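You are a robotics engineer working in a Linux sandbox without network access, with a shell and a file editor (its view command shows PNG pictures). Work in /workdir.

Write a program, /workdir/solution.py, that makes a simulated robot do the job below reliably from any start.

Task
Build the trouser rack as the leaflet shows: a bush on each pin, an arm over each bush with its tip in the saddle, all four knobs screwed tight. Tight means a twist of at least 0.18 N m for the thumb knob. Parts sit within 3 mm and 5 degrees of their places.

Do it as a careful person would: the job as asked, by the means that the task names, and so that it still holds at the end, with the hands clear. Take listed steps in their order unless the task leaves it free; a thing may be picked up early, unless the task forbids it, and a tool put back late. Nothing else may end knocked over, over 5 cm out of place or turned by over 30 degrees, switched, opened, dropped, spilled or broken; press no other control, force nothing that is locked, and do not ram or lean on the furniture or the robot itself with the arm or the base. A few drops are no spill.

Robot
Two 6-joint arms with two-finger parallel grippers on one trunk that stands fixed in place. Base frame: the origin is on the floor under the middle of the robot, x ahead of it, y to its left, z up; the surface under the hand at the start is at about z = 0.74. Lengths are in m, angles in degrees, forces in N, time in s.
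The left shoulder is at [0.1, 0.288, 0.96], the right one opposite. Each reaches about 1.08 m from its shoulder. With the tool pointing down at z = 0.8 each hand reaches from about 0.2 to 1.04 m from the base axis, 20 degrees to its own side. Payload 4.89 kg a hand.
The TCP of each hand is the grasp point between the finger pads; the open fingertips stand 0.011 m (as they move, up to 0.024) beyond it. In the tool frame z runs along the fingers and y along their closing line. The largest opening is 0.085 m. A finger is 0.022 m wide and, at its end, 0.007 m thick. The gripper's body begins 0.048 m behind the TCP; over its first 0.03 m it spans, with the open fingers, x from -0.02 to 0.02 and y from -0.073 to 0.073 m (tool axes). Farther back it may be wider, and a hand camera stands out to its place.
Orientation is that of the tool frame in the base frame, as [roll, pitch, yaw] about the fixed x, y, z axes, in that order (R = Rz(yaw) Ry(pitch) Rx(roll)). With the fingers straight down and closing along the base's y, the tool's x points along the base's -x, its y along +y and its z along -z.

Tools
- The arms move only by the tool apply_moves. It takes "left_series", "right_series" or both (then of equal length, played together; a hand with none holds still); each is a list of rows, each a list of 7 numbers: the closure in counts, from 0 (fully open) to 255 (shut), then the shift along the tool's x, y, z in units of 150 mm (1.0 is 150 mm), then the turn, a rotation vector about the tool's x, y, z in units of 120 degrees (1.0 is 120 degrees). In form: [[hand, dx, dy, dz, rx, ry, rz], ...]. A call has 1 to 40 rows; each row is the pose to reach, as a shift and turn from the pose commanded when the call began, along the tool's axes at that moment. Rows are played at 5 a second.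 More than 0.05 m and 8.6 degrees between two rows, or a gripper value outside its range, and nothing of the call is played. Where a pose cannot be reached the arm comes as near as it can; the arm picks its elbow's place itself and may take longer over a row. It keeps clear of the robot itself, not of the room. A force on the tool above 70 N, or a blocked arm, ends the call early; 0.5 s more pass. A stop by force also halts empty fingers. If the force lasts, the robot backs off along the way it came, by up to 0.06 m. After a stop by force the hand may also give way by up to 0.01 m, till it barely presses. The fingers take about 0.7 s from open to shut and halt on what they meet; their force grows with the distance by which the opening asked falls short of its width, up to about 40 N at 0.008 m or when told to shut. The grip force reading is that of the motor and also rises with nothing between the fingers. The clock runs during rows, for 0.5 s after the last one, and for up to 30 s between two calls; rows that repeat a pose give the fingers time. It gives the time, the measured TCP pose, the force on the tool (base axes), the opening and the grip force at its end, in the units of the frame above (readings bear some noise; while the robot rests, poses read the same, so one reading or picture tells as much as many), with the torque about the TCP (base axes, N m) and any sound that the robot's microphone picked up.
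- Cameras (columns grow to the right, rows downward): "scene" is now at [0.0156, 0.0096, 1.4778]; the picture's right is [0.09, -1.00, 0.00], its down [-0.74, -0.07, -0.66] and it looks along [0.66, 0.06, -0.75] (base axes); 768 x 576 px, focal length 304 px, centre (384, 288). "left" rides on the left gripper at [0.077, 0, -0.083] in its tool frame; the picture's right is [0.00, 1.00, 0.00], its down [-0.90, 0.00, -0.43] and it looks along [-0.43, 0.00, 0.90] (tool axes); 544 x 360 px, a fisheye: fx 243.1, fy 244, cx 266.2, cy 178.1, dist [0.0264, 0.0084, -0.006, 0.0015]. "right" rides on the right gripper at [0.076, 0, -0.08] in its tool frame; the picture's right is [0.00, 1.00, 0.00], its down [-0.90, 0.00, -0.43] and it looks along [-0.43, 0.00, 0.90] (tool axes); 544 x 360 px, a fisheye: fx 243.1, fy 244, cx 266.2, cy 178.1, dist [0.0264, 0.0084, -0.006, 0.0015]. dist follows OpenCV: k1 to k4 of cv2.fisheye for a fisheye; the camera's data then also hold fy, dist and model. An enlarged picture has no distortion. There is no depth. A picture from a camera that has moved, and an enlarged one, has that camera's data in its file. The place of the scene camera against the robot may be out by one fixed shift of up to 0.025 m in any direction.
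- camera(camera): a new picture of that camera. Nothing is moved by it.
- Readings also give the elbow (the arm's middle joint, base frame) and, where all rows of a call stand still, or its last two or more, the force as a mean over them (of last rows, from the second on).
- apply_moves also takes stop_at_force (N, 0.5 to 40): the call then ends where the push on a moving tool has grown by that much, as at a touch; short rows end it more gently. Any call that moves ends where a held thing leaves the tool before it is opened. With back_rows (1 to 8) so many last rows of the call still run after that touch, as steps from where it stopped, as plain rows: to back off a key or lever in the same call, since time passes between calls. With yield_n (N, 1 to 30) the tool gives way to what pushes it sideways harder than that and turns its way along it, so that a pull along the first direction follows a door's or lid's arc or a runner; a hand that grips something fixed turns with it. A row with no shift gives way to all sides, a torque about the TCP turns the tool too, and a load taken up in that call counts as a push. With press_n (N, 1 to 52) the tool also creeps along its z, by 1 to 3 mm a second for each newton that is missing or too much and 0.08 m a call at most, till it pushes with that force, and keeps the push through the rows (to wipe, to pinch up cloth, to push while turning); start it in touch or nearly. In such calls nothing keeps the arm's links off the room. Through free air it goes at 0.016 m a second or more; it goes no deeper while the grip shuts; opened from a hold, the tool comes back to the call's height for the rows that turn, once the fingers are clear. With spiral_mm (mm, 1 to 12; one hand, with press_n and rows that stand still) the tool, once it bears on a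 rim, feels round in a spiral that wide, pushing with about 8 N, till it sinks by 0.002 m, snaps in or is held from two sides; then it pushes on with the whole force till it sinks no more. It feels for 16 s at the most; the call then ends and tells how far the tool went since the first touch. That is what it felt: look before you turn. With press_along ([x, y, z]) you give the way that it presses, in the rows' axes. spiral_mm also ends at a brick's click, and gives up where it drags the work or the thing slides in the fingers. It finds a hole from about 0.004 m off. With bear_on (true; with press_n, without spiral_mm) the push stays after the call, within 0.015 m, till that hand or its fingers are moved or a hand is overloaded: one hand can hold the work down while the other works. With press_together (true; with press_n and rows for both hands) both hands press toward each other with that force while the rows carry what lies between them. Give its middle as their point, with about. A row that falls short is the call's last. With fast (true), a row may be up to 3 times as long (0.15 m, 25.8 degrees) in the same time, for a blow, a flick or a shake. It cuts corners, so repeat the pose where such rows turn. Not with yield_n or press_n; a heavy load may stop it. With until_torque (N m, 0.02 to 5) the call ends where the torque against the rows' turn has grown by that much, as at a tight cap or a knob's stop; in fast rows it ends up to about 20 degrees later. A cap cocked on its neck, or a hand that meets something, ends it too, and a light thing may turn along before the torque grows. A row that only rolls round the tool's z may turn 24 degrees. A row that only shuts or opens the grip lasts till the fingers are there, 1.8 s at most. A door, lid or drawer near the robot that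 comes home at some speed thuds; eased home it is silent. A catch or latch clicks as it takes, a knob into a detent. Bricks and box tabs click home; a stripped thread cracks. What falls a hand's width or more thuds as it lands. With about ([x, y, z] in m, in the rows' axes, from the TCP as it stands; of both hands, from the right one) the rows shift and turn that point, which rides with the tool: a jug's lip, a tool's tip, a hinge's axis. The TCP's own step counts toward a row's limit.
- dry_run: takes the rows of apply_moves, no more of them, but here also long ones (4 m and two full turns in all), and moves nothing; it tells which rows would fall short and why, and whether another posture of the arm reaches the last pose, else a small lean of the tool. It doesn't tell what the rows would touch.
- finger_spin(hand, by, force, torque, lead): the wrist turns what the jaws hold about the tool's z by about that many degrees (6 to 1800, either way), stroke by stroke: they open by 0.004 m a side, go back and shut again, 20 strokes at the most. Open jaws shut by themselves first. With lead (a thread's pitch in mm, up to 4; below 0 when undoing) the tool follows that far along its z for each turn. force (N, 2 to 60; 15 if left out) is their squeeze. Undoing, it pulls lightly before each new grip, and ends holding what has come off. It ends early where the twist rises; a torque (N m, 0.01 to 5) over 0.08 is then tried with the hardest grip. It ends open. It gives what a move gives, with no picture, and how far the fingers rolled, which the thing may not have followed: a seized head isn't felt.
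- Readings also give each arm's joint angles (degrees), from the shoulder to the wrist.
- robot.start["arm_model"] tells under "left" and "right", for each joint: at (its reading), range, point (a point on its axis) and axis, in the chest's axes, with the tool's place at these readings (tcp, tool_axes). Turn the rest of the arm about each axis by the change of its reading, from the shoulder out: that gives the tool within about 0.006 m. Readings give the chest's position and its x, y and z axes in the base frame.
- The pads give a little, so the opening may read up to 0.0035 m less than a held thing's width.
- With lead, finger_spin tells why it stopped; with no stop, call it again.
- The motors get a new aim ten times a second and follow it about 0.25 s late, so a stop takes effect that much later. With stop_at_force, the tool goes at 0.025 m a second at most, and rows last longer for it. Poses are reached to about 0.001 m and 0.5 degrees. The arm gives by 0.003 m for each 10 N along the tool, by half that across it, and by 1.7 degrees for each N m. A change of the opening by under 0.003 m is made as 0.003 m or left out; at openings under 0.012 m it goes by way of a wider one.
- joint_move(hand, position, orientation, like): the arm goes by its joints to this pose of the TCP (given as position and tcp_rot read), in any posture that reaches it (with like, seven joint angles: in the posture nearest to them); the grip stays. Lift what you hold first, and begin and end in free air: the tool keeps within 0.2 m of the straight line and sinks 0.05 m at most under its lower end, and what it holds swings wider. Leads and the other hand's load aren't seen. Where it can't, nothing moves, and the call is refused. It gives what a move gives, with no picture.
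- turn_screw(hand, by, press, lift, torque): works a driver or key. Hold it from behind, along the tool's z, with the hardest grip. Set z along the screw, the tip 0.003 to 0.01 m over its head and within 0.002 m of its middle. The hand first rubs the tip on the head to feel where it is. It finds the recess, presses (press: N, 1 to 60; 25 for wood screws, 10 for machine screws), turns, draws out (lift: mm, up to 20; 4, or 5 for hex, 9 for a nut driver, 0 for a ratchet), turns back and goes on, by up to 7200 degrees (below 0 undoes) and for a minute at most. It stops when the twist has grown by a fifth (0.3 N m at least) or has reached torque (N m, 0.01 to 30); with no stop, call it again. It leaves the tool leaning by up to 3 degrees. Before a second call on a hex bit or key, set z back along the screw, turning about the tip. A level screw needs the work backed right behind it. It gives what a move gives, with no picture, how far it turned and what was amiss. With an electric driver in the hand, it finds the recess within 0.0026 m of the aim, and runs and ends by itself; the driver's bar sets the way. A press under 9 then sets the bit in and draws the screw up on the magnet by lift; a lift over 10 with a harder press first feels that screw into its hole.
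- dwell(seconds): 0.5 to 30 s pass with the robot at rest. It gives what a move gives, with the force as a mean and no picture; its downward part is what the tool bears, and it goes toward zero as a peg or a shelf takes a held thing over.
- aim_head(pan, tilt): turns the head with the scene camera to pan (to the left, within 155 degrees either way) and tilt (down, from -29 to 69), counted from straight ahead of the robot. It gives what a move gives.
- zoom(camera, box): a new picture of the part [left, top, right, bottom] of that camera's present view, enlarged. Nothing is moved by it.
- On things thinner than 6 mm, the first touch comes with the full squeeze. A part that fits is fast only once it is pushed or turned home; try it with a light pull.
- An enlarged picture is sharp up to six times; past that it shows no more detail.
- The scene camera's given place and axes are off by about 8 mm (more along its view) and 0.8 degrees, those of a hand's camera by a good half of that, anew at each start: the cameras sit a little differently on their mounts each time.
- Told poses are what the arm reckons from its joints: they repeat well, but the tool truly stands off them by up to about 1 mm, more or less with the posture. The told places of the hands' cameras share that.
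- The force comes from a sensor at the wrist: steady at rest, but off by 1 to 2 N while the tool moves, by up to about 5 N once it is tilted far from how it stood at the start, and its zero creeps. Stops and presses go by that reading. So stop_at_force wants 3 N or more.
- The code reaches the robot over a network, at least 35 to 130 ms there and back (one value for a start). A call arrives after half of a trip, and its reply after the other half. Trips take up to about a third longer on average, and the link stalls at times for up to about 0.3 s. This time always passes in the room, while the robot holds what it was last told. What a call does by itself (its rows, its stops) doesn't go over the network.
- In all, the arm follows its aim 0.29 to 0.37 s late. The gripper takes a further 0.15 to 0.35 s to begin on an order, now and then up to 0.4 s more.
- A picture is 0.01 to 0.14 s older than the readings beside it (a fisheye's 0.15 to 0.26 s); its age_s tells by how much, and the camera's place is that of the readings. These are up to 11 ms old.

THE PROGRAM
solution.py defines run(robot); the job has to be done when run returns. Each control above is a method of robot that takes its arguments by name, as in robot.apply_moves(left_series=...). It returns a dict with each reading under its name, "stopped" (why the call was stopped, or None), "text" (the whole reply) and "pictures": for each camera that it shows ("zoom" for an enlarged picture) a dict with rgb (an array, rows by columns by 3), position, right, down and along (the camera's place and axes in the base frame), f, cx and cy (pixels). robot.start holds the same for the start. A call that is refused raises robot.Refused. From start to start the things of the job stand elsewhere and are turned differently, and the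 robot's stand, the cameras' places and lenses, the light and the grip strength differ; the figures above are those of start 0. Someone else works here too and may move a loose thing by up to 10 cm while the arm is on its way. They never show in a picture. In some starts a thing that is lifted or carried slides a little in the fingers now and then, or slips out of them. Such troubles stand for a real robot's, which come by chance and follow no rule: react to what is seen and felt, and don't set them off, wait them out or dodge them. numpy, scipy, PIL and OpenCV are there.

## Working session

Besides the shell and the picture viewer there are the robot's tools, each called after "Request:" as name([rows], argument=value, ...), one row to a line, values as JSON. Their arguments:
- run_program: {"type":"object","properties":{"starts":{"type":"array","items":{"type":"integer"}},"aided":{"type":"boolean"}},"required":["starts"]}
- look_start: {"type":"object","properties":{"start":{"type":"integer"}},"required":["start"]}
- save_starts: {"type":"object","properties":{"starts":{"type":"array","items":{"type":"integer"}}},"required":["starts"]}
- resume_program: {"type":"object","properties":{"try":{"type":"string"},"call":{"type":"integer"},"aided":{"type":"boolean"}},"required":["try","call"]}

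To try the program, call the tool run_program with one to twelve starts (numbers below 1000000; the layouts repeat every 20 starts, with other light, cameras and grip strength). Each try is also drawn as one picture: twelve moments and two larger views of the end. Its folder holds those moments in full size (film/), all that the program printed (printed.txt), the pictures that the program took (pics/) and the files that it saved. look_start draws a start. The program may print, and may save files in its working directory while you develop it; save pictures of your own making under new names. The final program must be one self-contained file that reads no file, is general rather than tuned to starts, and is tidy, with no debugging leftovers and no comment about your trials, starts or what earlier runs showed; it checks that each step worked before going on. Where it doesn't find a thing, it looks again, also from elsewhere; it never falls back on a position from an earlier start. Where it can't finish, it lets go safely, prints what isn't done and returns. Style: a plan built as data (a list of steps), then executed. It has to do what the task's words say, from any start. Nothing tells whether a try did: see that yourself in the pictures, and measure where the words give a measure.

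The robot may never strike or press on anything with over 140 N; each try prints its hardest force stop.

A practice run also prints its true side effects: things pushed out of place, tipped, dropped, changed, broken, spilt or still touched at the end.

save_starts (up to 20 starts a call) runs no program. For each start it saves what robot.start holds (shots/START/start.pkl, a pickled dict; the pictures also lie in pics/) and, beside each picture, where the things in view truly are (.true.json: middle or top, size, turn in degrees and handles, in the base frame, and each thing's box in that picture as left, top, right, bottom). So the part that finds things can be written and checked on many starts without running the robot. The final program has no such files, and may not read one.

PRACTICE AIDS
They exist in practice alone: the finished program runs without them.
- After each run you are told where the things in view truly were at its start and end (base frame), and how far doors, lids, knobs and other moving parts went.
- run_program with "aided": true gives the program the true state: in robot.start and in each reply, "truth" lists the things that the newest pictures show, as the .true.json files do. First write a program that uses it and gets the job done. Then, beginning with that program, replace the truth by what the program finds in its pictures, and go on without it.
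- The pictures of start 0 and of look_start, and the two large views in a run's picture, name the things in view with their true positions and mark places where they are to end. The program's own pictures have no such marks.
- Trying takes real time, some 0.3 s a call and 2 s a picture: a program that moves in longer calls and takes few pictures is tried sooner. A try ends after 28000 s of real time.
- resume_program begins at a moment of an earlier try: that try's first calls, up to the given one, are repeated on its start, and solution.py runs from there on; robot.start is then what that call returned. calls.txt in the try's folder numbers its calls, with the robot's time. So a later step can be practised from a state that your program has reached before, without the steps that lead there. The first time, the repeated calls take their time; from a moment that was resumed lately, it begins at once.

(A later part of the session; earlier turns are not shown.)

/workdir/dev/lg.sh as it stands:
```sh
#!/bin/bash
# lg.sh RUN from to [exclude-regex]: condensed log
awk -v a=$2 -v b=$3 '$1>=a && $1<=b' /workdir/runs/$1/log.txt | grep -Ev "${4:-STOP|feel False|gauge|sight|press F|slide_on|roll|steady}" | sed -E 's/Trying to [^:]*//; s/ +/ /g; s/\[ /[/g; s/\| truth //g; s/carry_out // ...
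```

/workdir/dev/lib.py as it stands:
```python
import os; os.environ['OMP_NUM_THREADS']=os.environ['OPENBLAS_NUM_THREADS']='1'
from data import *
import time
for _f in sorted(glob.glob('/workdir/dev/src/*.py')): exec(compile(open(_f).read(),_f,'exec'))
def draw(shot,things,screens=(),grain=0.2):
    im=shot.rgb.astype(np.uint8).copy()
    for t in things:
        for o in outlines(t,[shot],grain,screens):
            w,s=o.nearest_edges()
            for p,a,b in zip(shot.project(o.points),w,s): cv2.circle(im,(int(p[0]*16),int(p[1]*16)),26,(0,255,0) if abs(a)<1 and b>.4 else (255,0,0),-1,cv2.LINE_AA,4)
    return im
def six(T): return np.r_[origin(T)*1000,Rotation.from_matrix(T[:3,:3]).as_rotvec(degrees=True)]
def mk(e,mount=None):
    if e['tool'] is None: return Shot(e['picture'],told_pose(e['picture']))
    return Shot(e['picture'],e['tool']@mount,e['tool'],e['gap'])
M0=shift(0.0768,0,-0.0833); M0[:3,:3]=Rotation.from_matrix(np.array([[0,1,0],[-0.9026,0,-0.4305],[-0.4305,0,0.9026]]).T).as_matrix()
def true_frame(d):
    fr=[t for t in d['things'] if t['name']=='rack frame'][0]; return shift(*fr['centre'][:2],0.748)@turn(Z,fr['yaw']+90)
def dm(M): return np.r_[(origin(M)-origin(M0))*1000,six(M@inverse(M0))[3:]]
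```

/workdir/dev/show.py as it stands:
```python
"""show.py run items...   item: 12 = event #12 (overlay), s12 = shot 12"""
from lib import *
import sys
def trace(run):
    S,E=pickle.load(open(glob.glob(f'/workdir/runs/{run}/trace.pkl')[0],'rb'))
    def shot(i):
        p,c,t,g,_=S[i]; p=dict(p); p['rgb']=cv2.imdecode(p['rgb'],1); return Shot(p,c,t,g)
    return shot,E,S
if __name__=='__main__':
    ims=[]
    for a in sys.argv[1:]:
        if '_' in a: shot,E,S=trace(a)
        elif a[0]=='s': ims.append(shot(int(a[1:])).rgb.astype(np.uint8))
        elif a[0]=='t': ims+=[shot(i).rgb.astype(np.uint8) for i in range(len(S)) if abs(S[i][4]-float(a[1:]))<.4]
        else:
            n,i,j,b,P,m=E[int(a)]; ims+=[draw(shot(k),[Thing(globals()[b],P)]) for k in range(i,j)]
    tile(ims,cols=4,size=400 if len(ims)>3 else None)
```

Request:
run_program(starts=[102,106,110,112,116,117,118,119], aided=true)

```text
start 102: the program ran to its end; ended at 1164 s after 663 calls; force stops 0; side effects: none; picture: runs/027_start102/film.png
truly, at the start (base frame, m): rack frame middle [0.626, 0.061, 0.775], turned -91.0 degrees; nylon bush middle [0.452, 0.305, 0.753], turned -40.0 degrees; trouser arm middle [0.63, 0.376, 0.762], turned -91.0 degrees; nylon bush middle [0.61, 0.311, 0.756], turned 176.0 degrees; trouser arm middle [0.631, 0.441, 0.762], turned -91.0 degrees; nylon bush middle [0.583, -0.375, 0.756], turned 16.0 degrees; trouser arm middle [0.621, -0.254, 0.762], turned -91.0 degrees; nylon bush middle [0.577, -0.188, 0.756], turned -91.0 degrees; trouser arm middle [0.62, -0.319, 0.762], turned -91.0 degrees; thumb knob middle [0.703, 0.312, 0.756], turned 178.0 degrees; thumb knob middle [0.784, 0.304, 0.756], turned -4.0 degrees;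 thumb knob middle [0.66, -0.176, 0.756], turned 10.0 degrees; thumb knob middle [0.758, -0.202, 0.756], turned 150.0 degrees; rack leaflet middle [0.945, -0.38, 0.873], turned -85.0 degrees; olive lounge shorts middle [0.949, 0.285, 0.77], its own corners (two of the hem, then the upper outer ends) [[0.998, 0.276, 0.741], [0.994, 0.387, 0.741], [0.877, 0.41, 0.744], [0.852, 0.268, 0.743]], the middle of its top edge [0.926, 0.366, 0.741], 19% lying open
truly, at the end (base frame, m): rack frame middle [0.627, 0.06, 0.775], turned -91.0 degrees; nylon bush middle [0.759, 0.103, 0.786], turned -125.0 degrees; trouser arm middle [0.624, 0.105, 0.788], turned -91.0 degrees; nylon bush middle [0.761, 0.193, 0.786], turned -180.0 degrees; trouser arm middle [0.626, 0.195, 0.788], turned -91.0 degrees; nylon bush middle [0.756, -0.078, 0.786], turned 120.0 degrees; trouser arm middle [0.623, 0.015, 0.788], turned -91.0 degrees; nylon bush middle [0.758, 0.012, 0.786], turned -78.0 degrees; trouser arm middle [0.621, -0.075, 0.788], turned -91.0 degrees; thumb knob middle [0.761, 0.192, 0.809], turned 44.0 degrees; thumb knob middle [0.76, 0.102, 0.809], turned 179.0 degrees; thumb knob middle [0.756, -0.078, 0.809], turned 178.0 degrees; thumb knob middle [0.758, 0.012, 0.809], turned 31.0 degrees
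The rack is built: four bushes, four arms, four knobs screwed tight.

start 106: the program ran to its end; ended at 858 s after 465 calls; force stops 0; side effects: none; picture: runs/027_start106/film.png
truly, at the start (base frame, m): rack frame middle [0.672, -0.038, 0.775], turned -91.0 degrees; nylon bush middle [0.585, 0.217, 0.756], turned -99.0 degrees; trouser arm middle [0.693, 0.283, 0.762], turned -91.0 degrees; nylon bush middle [0.513, 0.259, 0.756], turned 108.0 degrees; trouser arm middle [0.679, 0.342, 0.762], turned -91.0 degrees; nylon bush middle [0.589, -0.314, 0.756], turned 87.0 degrees; trouser arm middle [0.665, -0.353, 0.762], turned -91.0 degrees; nylon bush middle [0.645, -0.273, 0.756], turned 3.0 degrees; trouser arm middle [0.664, -0.418, 0.762], turned -91.0 degrees; thumb knob middle [0.716, 0.234, 0.756], turned 137.0 degrees; thumb knob middle [0.823, 0.216, 0.756], turned 150.0 degrees; thumb knob middle [0.702, -0.288, 0.756], turned -91.0 degrees; thumb knob middle [0.731, -0.485, 0.755], turned -25.0 degrees; olive lounge shorts middle [0.999, 0.185, 0.77], its own corners (two of the hem, then the upper outer ends) [[1.048, 0.176, 0.741], [1.044, 0.287, 0.741], [0.927, 0.31, 0.744], [0.902, 0.168, 0.743]], the middle of its top edge [0.976, 0.266, 0.741], 19% lying open; cream work board middle [0.672, -0.038, 0.748], turned -91.0 degrees; rack leaflet middle [1.018, -0.473, 0.873], turned -92.0 degrees
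truly, at the end (base frame, m): rack frame middle [0.672, -0.038, 0.775], turned -91.0 degrees; nylon bush middle [0.805, 0.005, 0.786], turned -121.0 degrees; trouser arm middle [0.693, 0.283, 0.762], turned -91.0 degrees; nylon bush middle [0.711, 0.149, 0.786], turned 99.0 degrees; trouser arm middle [0.679, 0.342, 0.762], turned -91.0 degrees; nylon bush middle [0.802, -0.085, 0.786], turned 154.0 degrees; trouser arm middle [0.665, -0.353, 0.762], turned -91.0 degrees; nylon bush middle [0.807, 0.095, 0.786], turned 47.0 degrees; trouser arm middle [0.664, -0.418, 0.762], turned -91.0 degrees; thumb knob middle [0.716, 0.234, 0.756], turned 137.0 degrees; thumb knob middle [0.823, 0.216, 0.756], turned 150.0 degrees; thumb knob middle [0.702, -0.288, 0.756], turned -91.0 degrees; thumb knob middle [0.731, -0.485, 0.755], turned -25.0 degrees
Not done: put the bush on the outer right pin; true up the right camera; true up the left

start 110: the program ran to its end; ended at 1952 s after 1129 calls; force stops 0; side effects: none; picture: runs/027_start110/film.png
truly, at the start (base frame, m): rack frame middle [0.538, -0.035, 0.775], turned -90.0 degrees; nylon bush middle [0.413, 0.241, 0.756], turned -170.0 degrees; trouser arm middle [0.536, 0.28, 0.762], turned -90.0 degrees; nylon bush middle [0.479, 0.213, 0.756], turned -113.0 degrees; trouser arm middle [0.559, 0.357, 0.759], turned -102.0 degrees; nylon bush middle [0.535, -0.471, 0.756], turned -17.0 degrees; trouser arm middle [0.539, -0.35, 0.762], turned -90.0 degrees; nylon bush middle [0.377, -0.286, 0.756], turned 108.0 degrees; trouser arm middle [0.539, -0.415, 0.762], turned -90.0 degrees; thumb knob middle [0.533, 0.224, 0.756], turned -161.0 degrees; thumb knob middle [0.631,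 0.229, 0.756], turned -178.0 degrees; thumb knob middle [0.542, -0.304, 0.756], turned -162.0 degrees; thumb knob middle [0.604, -0.293, 0.756], turned -61.0 degrees; rack leaflet middle [0.84, -0.458, 0.873], turned -87.0 degrees; cream work board middle [0.538, -0.035, 0.748], turned -90.0 degrees; white lounge t-shirt middle [0.838, -0.133, 0.784], its own corners (two of the hem, then the upper outer ends) [[0.932, -0.125, 0.743], [0.828, -0.151, 0.742], [0.919, -0.004, 0.752], [0.907, -0.192, 0.741]], the middle of its top edge [0.728, -0.101, 0.745], 12% lying open
truly, at the end (base frame, m): rack frame middle [0.538, -0.035, 0.775], turned -90.0 degrees; nylon bush middle [0.67, 0.1, 0.786], turned -111.0 degrees; trouser arm middle [0.535, 0.01, 0.788], turned -90.0 degrees; nylon bush middle [0.67, 0.011, 0.786], turned -129.0 degrees; trouser arm middle [0.535, 0.099, 0.788], turned -90.0 degrees; nylon bush middle [0.671, -0.17, 0.786], turned -1.0 degrees; trouser arm middle [0.544, -0.27, 0.757], turned -179.0 degrees; nylon bush middle [0.671, -0.079, 0.786], turned 123.0 degrees; trouser arm middle [0.535, -0.08, 0.788], turned -90.0 degrees; thumb knob middle [0.533, 0.224, 0.756], turned -161.0 degrees; thumb knob middle [0.631, 0.229, 0.756], turned -178.0 degrees; thumb knob middle [0.542, -0.304, 0.756], turned -162.0 degrees; thumb knob middle [0.604, -0.293, 0.756], turned -61.0 degrees
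Not done: put the arm on the outer right pin; put the knob on the inner left pin; put the

start 112: the program ran to its end; ended at 688 s after 384 calls; force stops 0; side effects: none; picture: runs/027_start112/film.png
truly, at the start (base frame, m): rack frame middle [0.475, -0.04, 0.775], turned -90.0 degrees; nylon bush middle [0.351, 0.196, 0.756], turned 162.0 degrees; trouser arm middle [0.475, 0.275, 0.762], turned -90.0 degrees; nylon bush middle [0.463, 0.217, 0.756], turned -111.0 degrees; trouser arm middle [0.475, 0.34, 0.762], turned -90.0 degrees; nylon bush middle [0.445, -0.487, 0.753], turned -32.0 degrees; trouser arm middle [0.475, -0.355, 0.762], turned -90.0 degrees; nylon bush middle [0.394, -0.465, 0.756], turned -137.0 degrees; trouser arm middle [0.475, -0.42, 0.762], turned -90.0 degrees; thumb knob middle [0.54, 0.21, 0.756], turned 99.0 degrees; thumb knob middle [0.607, 0.215, 0.756], turned 83.0 degrees; thumb knob middle [0.438, -0.294, 0.756], turned -45.0 degrees; thumb knob middle [0.536, -0.302, 0.756], turned 93.0 degrees; rack leaflet middle [0.801, -0.458, 0.873], turned -92.0 degrees; olive lounge shorts middle [0.799, 0.185, 0.77], its own corners (two of the hem, then the upper outer ends) [[0.848, 0.176, 0.741], [0.844, 0.287, 0.741], [0.727, 0.31, 0.744], [0.702, 0.168, 0.743]], the middle of its top edge [0.776, 0.266, 0.741], 19% lying open; white lounge t-shirt middle [0.788, -0.132, 0.784], its own corners (two of the hem, then the upper outer ends) [[0.882, -0.124, 0.743], [0.778, -0.15, 0.742], [0.869, -0.003, 0.752], [0.857, -0.192, 0.741]], the middle of its top edge [0.678, -0.1, 0.745], 12% lying open
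truly, at the end (base frame, m): rack frame middle [0.475, -0.04, 0.775], turned -90.0 degrees; nylon bush middle [0.608, 0.005, 0.786], turned 20.0 degrees; trouser arm middle [0.475, 0.275, 0.762], turned -90.0 degrees; nylon bush middle [0.546, 0.147, 0.786], turned -121.0 degrees; trouser arm middle [0.475, 0.34, 0.762], turned -90.0 degrees; nylon bush middle [0.445, -0.487, 0.753], turned -32.0 degrees; trouser arm middle [0.475, -0.355, 0.762], turned -90.0 degrees; nylon bush middle [0.394, -0.465, 0.756], turned -137.0 degrees; trouser arm middle [0.475, -0.42, 0.762], turned -90.0 degrees; thumb knob middle [0.54, 0.21, 0.756], turned 99.0 degrees; thumb knob middle [0.607, 0.215, 0.756], turned 83.0 degrees; thumb knob middle [0.438, -0.294, 0.756], turned -45.0 degrees; thumb knob middle [0.536, -0.302, 0.756], turned 93.0 degrees; rack leaflet middle [0.801, -0.458, 0.873], turned -92.0 degrees
Not done: put the bush on the outer left pin; put the bush on the inner right pin; put the

start 116: the program ran to its end; ended at 1126 s after 645 calls; force stops 0; side effects: none; picture: runs/027_start116/film.png
truly, at the start (base frame, m): rack frame middle [0.675, 0.06, 0.775], turned -90.0 degrees; nylon bush middle [0.496, 0.212, 0.752], turned -68.0 degrees; trouser arm middle [0.675, 0.375, 0.762], turned -90.0 degrees; nylon bush middle [0.661, 0.294, 0.756], turned 105.0 degrees; trouser arm middle [0.702, 0.43, 0.759], turned -88.0 degrees; nylon bush middle [0.512, -0.172, 0.756], turned -103.0 degrees; trouser arm middle [0.675, -0.255, 0.762], turned -90.0 degrees; nylon bush middle [0.63, -0.19, 0.756], turned -90.0 degrees; trouser arm middle [0.675, -0.32, 0.762], turned -90.0 degrees; thumb knob middle [0.833, 0.324, 0.756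], turned 133.0 degrees; thumb knob middle [0.72, 0.316, 0.756], turned 175.0 degrees; thumb knob middle [0.72, -0.385, 0.755], turned 20.0 degrees; thumb knob middle [0.82, -0.184, 0.756], turned -108.0 degrees; cream work board middle [0.675, 0.06, 0.748], turned -90.0 degrees; olive lounge shorts middle [0.999, 0.284, 0.77], its own corners (two of the hem, then the upper outer ends) [[1.048, 0.276, 0.741], [1.044, 0.387, 0.741], [0.928, 0.409, 0.744], [0.902, 0.268, 0.743]], the middle of its top edge [0.976, 0.366, 0.741], 19% lying open
truly, at the end (base frame, m): rack frame middle [0.674, 0.054, 0.775], turned -91.0 degrees; nylon bush middle [0.807, 0.098, 0.786], turned -76.0 degrees; trouser arm middle [0.673, 0.099, 0.788], turned -91.0 degrees; nylon bush middle [0.807, 0.188, 0.786], turned -38.0 degrees; trouser arm middle [0.672, 0.144, 0.784], turned -91.0 degrees; nylon bush middle [0.806, 0.008, 0.786], turned -98.0 degrees; trouser arm middle [0.675, -0.255, 0.762], turned -90.0 degrees; nylon bush middle [0.804, -0.082, 0.786], turned -92.0 degrees; trouser arm middle [0.675, -0.32, 0.762], turned -90.0 degrees; thumb knob middle [0.833, 0.324, 0.756], turned 132.0 degrees; thumb knob middle [0.72, 0.316, 0.756], turned 175.0 degrees; thumb knob middle [0.72, -0.385, 0.755], turned 20.0 degrees; thumb knob middle [0.82, -0.184, 0.756], turned -108.0 degrees
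Not done: put the arm on the inner left pin; put the arm on the outer left pin; put the ar

start 117: the program ran to its end; ended at 1555 s after 880 calls; force stops 0; side effects: none; picture: runs/027_start117/film.png
truly, at the start (base frame, m): rack frame middle [0.679, -0.052, 0.775], turned -89.0 degrees; nylon bush middle [0.599, 0.395, 0.753], turned 162.0 degrees; trouser arm middle [0.673, 0.263, 0.762], turned -89.0 degrees; nylon bush middle [0.565, 0.211, 0.756], turned 102.0 degrees; trouser arm middle [0.672, 0.328, 0.762], turned -89.0 degrees; nylon bush middle [0.504, -0.233, 0.753], turned -78.0 degrees; trouser arm middle [0.685, -0.367, 0.762], turned -89.0 degrees; nylon bush middle [0.548, -0.321, 0.756], turned -165.0 degrees; trouser arm middle [0.679, -0.464, 0.755], turned -66.0 degrees; thumb knob middle [0.838, 0.22, 0.756], turned -12.0 degrees; thumb knob middle [0.68, 0.189, 0.756], turned 34.0 degrees; thumb knob middle [0.695, -0.31, 0.756], turned -6.0 degrees; thumb knob middle [0.753, -0.313, 0.756], turned 174.0 degrees; cream work board middle [0.679, -0.052, 0.748], turned -89.0 degrees
truly, at the end (base frame, m): rack frame middle [0.679, -0.052, 0.775], turned -89.0 degrees; nylon bush middle [0.808, 0.086, 0.786], turned 86.0 degrees; trouser arm middle [0.676, -0.007, 0.788], turned -89.0 degrees; nylon bush middle [0.811, -0.005, 0.786], turned 102.0 degrees; trouser arm middle [0.675, 0.213, 0.757], turned 180.0 degrees; nylon bush middle [0.812, -0.095, 0.786], turned -77.0 degrees; trouser arm middle [0.685, -0.367, 0.762], turned -89.0 degrees; nylon bush middle [0.813, -0.185, 0.786], turned -37.0 degrees; trouser arm middle [0.679, -0.464, 0.755], turned -65.0 degrees; thumb knob middle [0.838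, 0.22, 0.756], turned -12.0 degrees; thumb knob middle [0.681, 0.189, 0.756], turned 34.0 degrees; thumb knob middle [0.695, -0.312, 0.756], turned -5.0 degrees; thumb knob middle [0.753, -0.313, 0.756], turned 174.0 degrees
Not done: put the arm on the outer left pin; put the arm on the inner right pin; put the a

start 118: the program ran to its end; ended at 695 s after 408 calls; force stops 0; side effects: none; picture: runs/027_start118/film.png
truly, at the start (base frame, m): rack frame middle [0.675, 0.01, 0.775], turned -90.0 degrees; nylon bush middle [0.53, 0.278, 0.756], turned 115.0 degrees; trouser arm middle [0.675, 0.325, 0.762], turned -90.0 degrees; nylon bush middle [0.494, 0.237, 0.752], turned 57.0 degrees; trouser arm middle [0.675, 0.39, 0.762], turned -90.0 degrees; nylon bush middle [0.689, -0.416, 0.756], turned 117.0 degrees; trouser arm middle [0.675, -0.305, 0.762], turned -90.0 degrees; nylon bush middle [0.648, -0.244, 0.756], turned -143.0 degrees; trouser arm middle [0.675, -0.37, 0.762], turned -90.0 degrees; thumb knob middle [0.687, 0.282, 0.756], turned -98.0 degrees; thumb knob middle [0.759, 0.276, 0.756], turned -156.0 degrees; thumb knob middle [0.71, -0.24, 0.756], turned -90.0 degrees; thumb knob middle [0.741, -0.414, 0.756], turned 80.0 degrees; cream work board middle [0.675, 0.01, 0.748], turned -90.0 degrees
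truly, at the end (base frame, m): rack frame middle [0.675, 0.01, 0.775], turned -90.0 degrees; nylon bush middle [0.807, 0.145, 0.786], turned 113.0 degrees; trouser arm middle [0.672, 0.055, 0.788], turned -90.0 degrees; nylon bush middle [0.807, 0.055, 0.786], turned 57.0 degrees; trouser arm middle [0.676, 0.293, 0.756], turned -89.0 degrees; nylon bush middle [0.807, -0.125, 0.786], turned 148.0 degrees; trouser arm middle [0.675, -0.305, 0.762], turned -90.0 degrees; nylon bush middle [0.806, -0.035, 0.786], turned -127.0 degrees; trouser arm middle [0.675, -0.37, 0.762], turned -90.0 degrees; thumb knob middle [0.687, 0.272, 0.756], turned -105.0 degrees; thumb knob middle [0.759, 0.272, 0.756], turned -158.0 degrees; thumb knob middle [0.71, -0.24, 0.756], turned -90.0 degrees; thumb knob middle [0.741, -0.414, 0.756], turned 80.0 degrees
Not done: put the arm on the outer left pin; put the arm on the inner right pin; put the a

start 119: the program ran to its end; ended at 1605 s after 926 calls; force stops 0; side effects: none; picture: runs/027_start119/film.png
truly, at the start (base frame, m): rack frame middle [0.575, 0.01, 0.775], turned -90.0 degrees; nylon bush middle [0.491, 0.276, 0.756], turned -122.0 degrees; trouser arm middle [0.575, 0.325, 0.762], turned -90.0 degrees; nylon bush middle [0.499, 0.428, 0.756], turned 93.0 degrees; trouser arm middle [0.575, 0.39, 0.762], turned -90.0 degrees; nylon bush middle [0.424, -0.247, 0.756], turned 169.0 degrees; trouser arm middle [0.575, -0.305, 0.762], turned -90.0 degrees; nylon bush middle [0.589, -0.224, 0.756], turned 150.0 degrees; trouser arm middle [0.575, -0.37, 0.762], turned -90.0 degrees; thumb knob middle [0.61, 0.26, 0.756], turned -90.0 degrees; thumb knob middle [0.712, 0.269, 0.756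], turned -168.0 degrees; thumb knob middle [0.543, -0.436, 0.754], turned 110.0 degrees; thumb knob middle [0.75, -0.229, 0.755], turned 120.0 degrees; cream work board middle [0.575, 0.01, 0.748], turned -90.0 degrees; olive lounge shorts middle [0.899, 0.234, 0.77], its own corners (two of the hem, then the upper outer ends) [[0.948, 0.226, 0.741], [0.944, 0.337, 0.741], [0.828, 0.359, 0.744], [0.802, 0.218, 0.743]], the middle of its top edge [0.876, 0.316, 0.741], 19% lying open; white lounge t-shirt middle [0.888, -0.083, 0.784], its own corners (two of the hem, then the upper outer ends) [[0.982, -0.075, 0.743], [0.878, -0.101, 0.742], [0.969, 0.046, 0.752], [0.957, -0.142, 0.741]], the middle of its top edge [0.778, -0.051, 0.745], 12% lying open
truly, at the end (base frame, m): rack frame middle [0.575, 0.01, 0.775], turned -90.0 degrees; nylon bush middle [0.708, 0.055, 0.786], turned -138.0 degrees; trouser arm middle [0.573, 0.231, 0.757], turned -3.0 degrees; nylon bush middle [0.708, 0.145, 0.786], turned 68.0 degrees; trouser arm middle [0.574, 0.055, 0.788], turned -90.0 degrees; nylon bush middle [0.708, -0.125, 0.786], turned -177.0 degrees; trouser arm middle [0.573, 0.145, 0.789], turned -90.0 degrees; nylon bush middle [0.707, -0.035, 0.786], turned 105.0 degrees; trouser arm middle [0.573, -0.035, 0.788], turned -90.0 degrees; thumb knob middle [0.61, 0.26, 0.756], turned -90.0 degrees; thumb knob middle [0.712, 0.269, 0.756], turned -168.0 degrees; thumb knob middle [0.543, -0.436, 0.754], turned 110.0 degrees; thumb knob middle [0.751, -0.229, 0.755], turned 120.0 degrees
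Not done: put the arm on the outer right pin; put the knob on the inner left pin; put the
```

```bash
cd /workdir/dev
for s in 106 110 112 116 117 118 119; do echo "== $s"; grep PRINT ../runs/027_start$s/log.txt | sed -E 's/PRINT Trying to put the //; s/ on the / /; s/ pin:/:/; s/ +/ /g' | cut -c1-110 | awk '{t=$1; $1=""; if($0==p){n++}else{if(n)print "   x" n+1; n=0; print t,$0} p=$0}' | grep -v "Not done" | tail -9; done
```

```text
== 106
62.2  bush inner left: LET FALL call 30 at [ -6.3 172.5 109.6]
155.3  bush outer left: LET FALL call 86 at [ 89.2 157.6 109.2]
308.7  bush inner right: LET FALL call 169 at [ -46.1 -241.7 109.9]
429.6  bush outer right: no loose bush is to be seen within the right hand's reach
   x8
== 110
386.9  arm outer left: LET FALL call 219 at [ 82.6 279.2 110.1]
517.5  arm inner right: LET FALL call 301 at [ 78.6 -216.2 109.7]
794.6  arm outer right: no loose arm is to be seen within the right hand's reach
   x8
== 112
64.5  bush inner left: LET FALL call 30 at [-44.3 176.8 109.9]
208.0  bush outer left: LET FALL call 115 at [114.3 150.5 110. ]
275.5  bush outer left: no loose bush is to be seen within the left hand's reach
   x7
== 116
63.5  bush inner left: LET FALL call 30 at [-164. 139.6 109.9]
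213.4  bush outer left: LET FALL call 118 at [ 60. 184.8 110.1]
341.9  bush inner right: LET FALL call 191 at [ 46.7 -97.4 110.7]
431.7  bush outer right: LET FALL call 247 at [ -6.9 -223.1 110.3]
574.0  arm inner left: LET FALL call 327 at [ 78.3 118.4 109.6]
736.6  arm inner left: the pin is not where the frame was last seen
   x7
== 117
171.1  bush inner right: LET FALL call 93 at [ -5. -99.2 109.9]
263.4  bush outer right: LET FALL call 149 at [ 42.5 -179.4 110. ]
561.1  arm outer left: LET FALL call 317 at [ 77.1 184.3 110.2]
701.9  arm outer left: no loose arm is to be seen within the left hand's reach
   x7
== 118
111.8  bush outer left: LET FALL call 61 at [-100.2 250.7 109.9]
419.0  arm outer left: LET FALL call 244 at [ 78.4 233.2 110.3]
497.9  arm outer left: the fingers met something on their way down to the arm
   x7
== 119
110.7  bush outer left: LET FALL call 61 at [ 76.9 211.2 109.4]
405.9  arm inner left: LET FALL call 230 at [ 76.2 192. 110.3]
675.4  arm outer left: the left hand has no room or reach there
704.1  arm outer left: LET FALL call 415 at [ 54.9 -196.7 109.8]
719.7  arm outer left: the left hand has no room or reach there
   x5
893.2  arm inner right: LET FALL call 527 at [ 76.1 -44.7 109.4]
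1069.1  arm outer right: no loose arm is to be seen within the right hand's reach
   x8
```

```bash
cd /workdir/dev; ./lg.sh 027_start112 208 245; echo; ./lg.sh 027_start118 419 515; echo; ./lg.sh 027_start116 574 760 "STOP|feel False|gauge|slide_on|eye_near|press F"; python3 show.py 027_start112 $(./lg.sh 027_start112 208 240 | grep -o "survey s[0-9]*" | cut -d' ' -f2 | head -2) 027_start117 $(./lg.sh 027_start117 561 620 | grep -o "survey s[0-9]*" | cut -d' ' -f2 | head -1) 027_start118 $(./lg.sh 027_start118 480 515 | grep -o "eye_near s[0-9]*" | cut -d' ' -f2 | head -1)
```

```text
 208.0 PRINT : LET FALL call 115 at [114.3 150.5 110. ]
 218.1 examine #13 bush [118.4 158.5 11.1] tilt 111.9 hd -0.0 m 0.04 d[40.7 -28.2 -29. ] t0
 222.9 survey s42 a[-17 382]0.98 a[-18 316]0.98 k[124 258]1.14 k[56 254]1.00 k[221 226]0.69
 226.1 survey s43 a[-17 322]0.98 k[58 245]1.07
 228.8 survey s44 a[-17 320]0.98 k[124 255]1.33 k[56 249]1.20
 232.0 survey s45 a[-20 318]0.99 a[-19 384]0.99 k[123 254]0.87 k[59 250]0.75
 235.6 survey s46 a[-16 311]0.97 a[-33 377]0.92 k[127 262]1.18 k[59 258]1.06
 240.3 survey s47 k[125 248]1.12 k[60 243]1.02 k[348 -25]0.86 k[-41 -246]0.80 k[54 -253]0.79 k[270 -2]0.69
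 243.7 survey s48 k[-48 -250]1.09

 419.0 PRINT : LET FALL call 244 at [78.4 233.2 110.3]
 427.2 eye_near s98 eye [-77.3 207.9 21.2] tilt 89.8 hd -179.3 m 0.31 
 434.2 examine #31 arm [-77.4 203.1 12.4] tilt 69.2 hd -178.2 m 0.19 d[56. -83. 7.] t35
 436.9 survey s101 a[13 290]0.88 k[74 271]0.96 k[2 272]0.85
 441.7 eye_near s103 eye [137.7 290.7 11.5] tilt 38.5 hd 4.8 m 0.55 
 448.8 examine #32 arm [137.2 290.2 12.3] tilt 35.0 hd 0.6 m 0.55 d[0.4 -0.6 -1.7] t35
 448.8 choose [137.2 293.3 48. ] yaw -0 lean [0. -0.] room 41.5 lee 16 floor 24.1
 454.0 feel True F [-0.4 0.3 0.4] err [0.1 0. 2.2]
 458.7 draw_out arm [137. 315.2 12.3] tilt 35.0 hd 0.6 m 0.55 d[0.1 24.4 -1.7] t35
 463.4 eye_near s107 eye [137.2 288. 11.4] tilt 30.4 hd 4.8 m 0.46 
 470.6 examine #33 arm [137.6 287.3 10.7] tilt 26.7 hd -0.3 m 0.49 d[0.7 0.9 1.8] t26
 470.6 choose [137.7 290.4 45.3] yaw -0 lean [0. -0.] room 40.6 lee 14 floor 21.9
 475.7 feel True F [0.3 0.2 0.5] err [0.5 -0.6 3.4]
 480.3 draw_out arm [137.9 312.3 10.7] tilt 26.7 hd -0.3 m 0.49 d[0.8 25.9 1.8] t26
 485.1 eye_near s111 eye [140.5 285.2 7.4] tilt 26.1 hd -3.6 m 0.51 
 492.3 examine #34 arm [138. 284.9 9.8] tilt 22.9 hd 0.9 m 0.57 d[1.2 -1.5 -0.9] t23
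 492.3 choose [82.6 284.3 24.8] yaw 1 lean [0. -2.] room 38.6 lee 26 floor 1.4
 497.9 feel True F [0.1 0.6 0.4] err [-0.5 -0.4 14.7]
 497.9 PRINT : the fingers met something on their way down to the arm
 505.6 eye_near s116 eye [138.7 285.4 9. ] tilt 24.2 hd 4.8 m 0.53 
 513.0 examine #35 arm [137.7 285. 10.4] tilt 23.1 hd -0.3 m 0.48 d[0.8 1.4 2.8] t23
 513.0 choose [82.6 285.5 24.8] yaw -0 lean [-0. -0.] room 39.6 lee 26 floor 1.6

 574.0 PRINT : LET FALL call 327 at [78.3 118.4 109.6]
 589.4 examine #40 arm [107.8 163.2 49.4] tilt 78.1 hd -5.9 m 0.14 d[-27.9 4.8 -8.7] t0
 593.5 survey s125 a[13 371]0.91 a[-7 157]0.76 k[150 264]1.13 k[38 257]0.96 k[242 325]0.62
 606.0 examine #41 arm [137.9 167.9 36.1] tilt 1.0 hd -1.8 m 0.67 d[-0.4 0.3 -1.7] t0
 606.0 choose [137.8 164.7 66. ] yaw -0 lean [0. -0.] room 10.6 lee 29 floor 12.7
 611.9 feel True F [1.4 -0.1 0.9] err [0.1 -0.2 5. ]
 616.5 draw_out arm [136.9 142.9 36.1] tilt 1.0 hd -1.8 m 0.67 d[-1.2 -24.7 -1.7] t0
 628.6 examine #42 arm [138.9 150. 36. ] tilt 1.2 hd -4.8 m 0.55 d[0.2 0.4 -2.4] t0
 628.6 choose [83.8 155. 48.4] yaw -5 lean [-0. -1.] room 4.5 lee 81 floor 25.1
 637.6 choose [76.3 44.9 52.1] yaw 0 lean [0. -1.] room 26.3 lee 92 floor 28.8
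 642.5 sight #44 bush [131.89 135.26 30. ] m 0.75 frame [676.21 51.11 748.37 0.46]
 647.4 sight #45 bush [131.92 45.27 30. ] m 0.72 frame [673.95 51.02 748.36 0.46]
 655.1 feel True F [1.3 0.8 1.5] err [0.5 -0.6 4.1]
 669.9 examine #47 arm [132.4 45.3 44.4] tilt 0.3 hd -0.6 m 0.64 d[-0. -1.3 3.3] t1
 685.1 press_home None
 698.1 examine #48 arm [105.8 44.4 45.1] tilt 80.7 hd -0.8 m 0.14 d[-28.5 -0.2 0.7] t0
 702.5 survey s151 a[6 378]0.92 k[145 272]1.10 k[34 263]0.95
 715.9 examine #49 arm [157.3 384.4 14.7] tilt 14.8 hd 2.6 m 0.64 d[-0.2 -2. 1.8] t15
 715.9 choose [102.2 381. 27.4] yaw 3 lean [0. -1.] room 63.0 lee 5 floor 4.2
 725.2 choose [77.2 41.3 53.7] yaw -1 lean [15. 1.] room 26.2 lee 88 floor 26.1
 731.8 sight #51 bush [131.86 135.35 30. ] m 0.77 frame [672.72 54.08 748.48 -0.98]
 736.6 PRINT : the pin is not where the frame was last seen
 736.6 choose [77.2 86.3 49.7] yaw -1 lean [15. 1.] room 26.2 lee 88 floor 22.1
 744.7 put_down arm [132.3 90.1 36.5] tilt 0.0 hd -1.0 m 0.74 d[-1.4 45.2 -3. ] t0
```

View /tmp/m.png

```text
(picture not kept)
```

```bash
cd /workdir/dev
./lg.sh 027_start116 574 700 | grep eye_near; ./lg.sh 027_start117 561 610;./lg.sh 027_start110 517 560 | grep -v choose; grep -h eye_near ../runs/027_*/log.txt | awk '{for(i=1;i<=NF;i++) if($i=="m") m=$(i+1); else if($i=="tilt") t=$(i+1); if(t<60) print m}' | sort -n | head -12 | tr '\n' ' '; python3 show.py 027_start116 48 027_start117 $(./lg.sh 027_start117 561 620 | grep -o "examine #[0-9]*" | cut -d'#' -f2 | head -2)
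```

```text
 581.9 eye_near s122 eye [113. 156.7 43.8] tilt 68.4 hd -1.1 m 0.28 
 598.6 eye_near s127 eye [137.2 168.2 37.1] tilt 3.8 hd -6.6 m 0.47 
 621.4 eye_near s131 eye [139.1 150.3 36.2] tilt 4.1 hd -9.6 m 0.56 
 662.5 eye_near s144 eye [132.1 45.5 45.7] tilt 2.2 hd 0.4 m 0.45 
 690.5 eye_near s148 eye [97.2 45.1 43.1] tilt 88.4 hd -1.1 m 0.37 
 561.1 PRINT : LET FALL call 317 at [77.1 184.3 110.2]
 569.3 eye_near s121 eye [120.4 204. -5.3] tilt 80.3 hd -0.8 m 0.29 
 576.6 examine #39 arm [111. 199.8 -0.1] tilt 49.1 hd 0.0 m 0.05 d[-23.2 -63.6 -12.1] t90
 580.9 survey s124 a[15 266]0.98 k[153 274]0.88 k[-3 244]0.76
 585.6 eye_near s126 eye [120.9 261. 6.9] tilt 67.7 hd -3.4 m 0.32 
 592.6 examine #40 arm [120.1 260.7 6.2] tilt 56.6 hd -1.7 m 0.20 d[-15.3 1.5 0.2] t90
 596.6 survey s129 a[13 265]0.98 k[151 274]0.87 k[-3 243]0.77
 599.9 survey s130 a[-24 269]0.92 k[-1 234]0.71
 605.5 eye_near s132 eye [86.2 265.9 8.4] tilt 99.3 hd 2.6 m 0.35 
 517.5 PRINT : LET FALL call 301 at [78.6 -216.2 109.7]
 526.1 eye_near s121 eye [-113.2 -238.3 7.7] tilt 69.1 hd -176.9 m 0.39 
 533.7 examine #37 arm [-110.7 -234.9 1.3] tilt 79.0 hd -179.8 m 0.21 d[19.6 -0.5 -1.2] t90
 537.6 survey s124 a[-21 -379]0.99 a[22 -231]0.94 k[-8 -269]1.18 k[54 -253]1.16
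 542.9 eye_near s126 eye [-89.8 -237.3 5.8] tilt 99.4 hd -178.7 m 0.42 
 550.6 examine #38 arm [-85.2 -235.9 4.3] tilt 80.0 hd -178.1 m 0.17 d[45.2 2.4 -4.1] t90
 553.6 survey s129 a[-22 -379]0.99 a[28 -229]0.94 k[-8 -269]1.18 k[54 -253]1.18
 558.4 eye_near s131 eye [135.4 -378.4 15. ] tilt 1.2 hd 6.3 m 0.71 
0.25 0.28 0.30 0.31 0.32 0.32 0.32 0.33 0.34 0.34 0.34 0.35 
```

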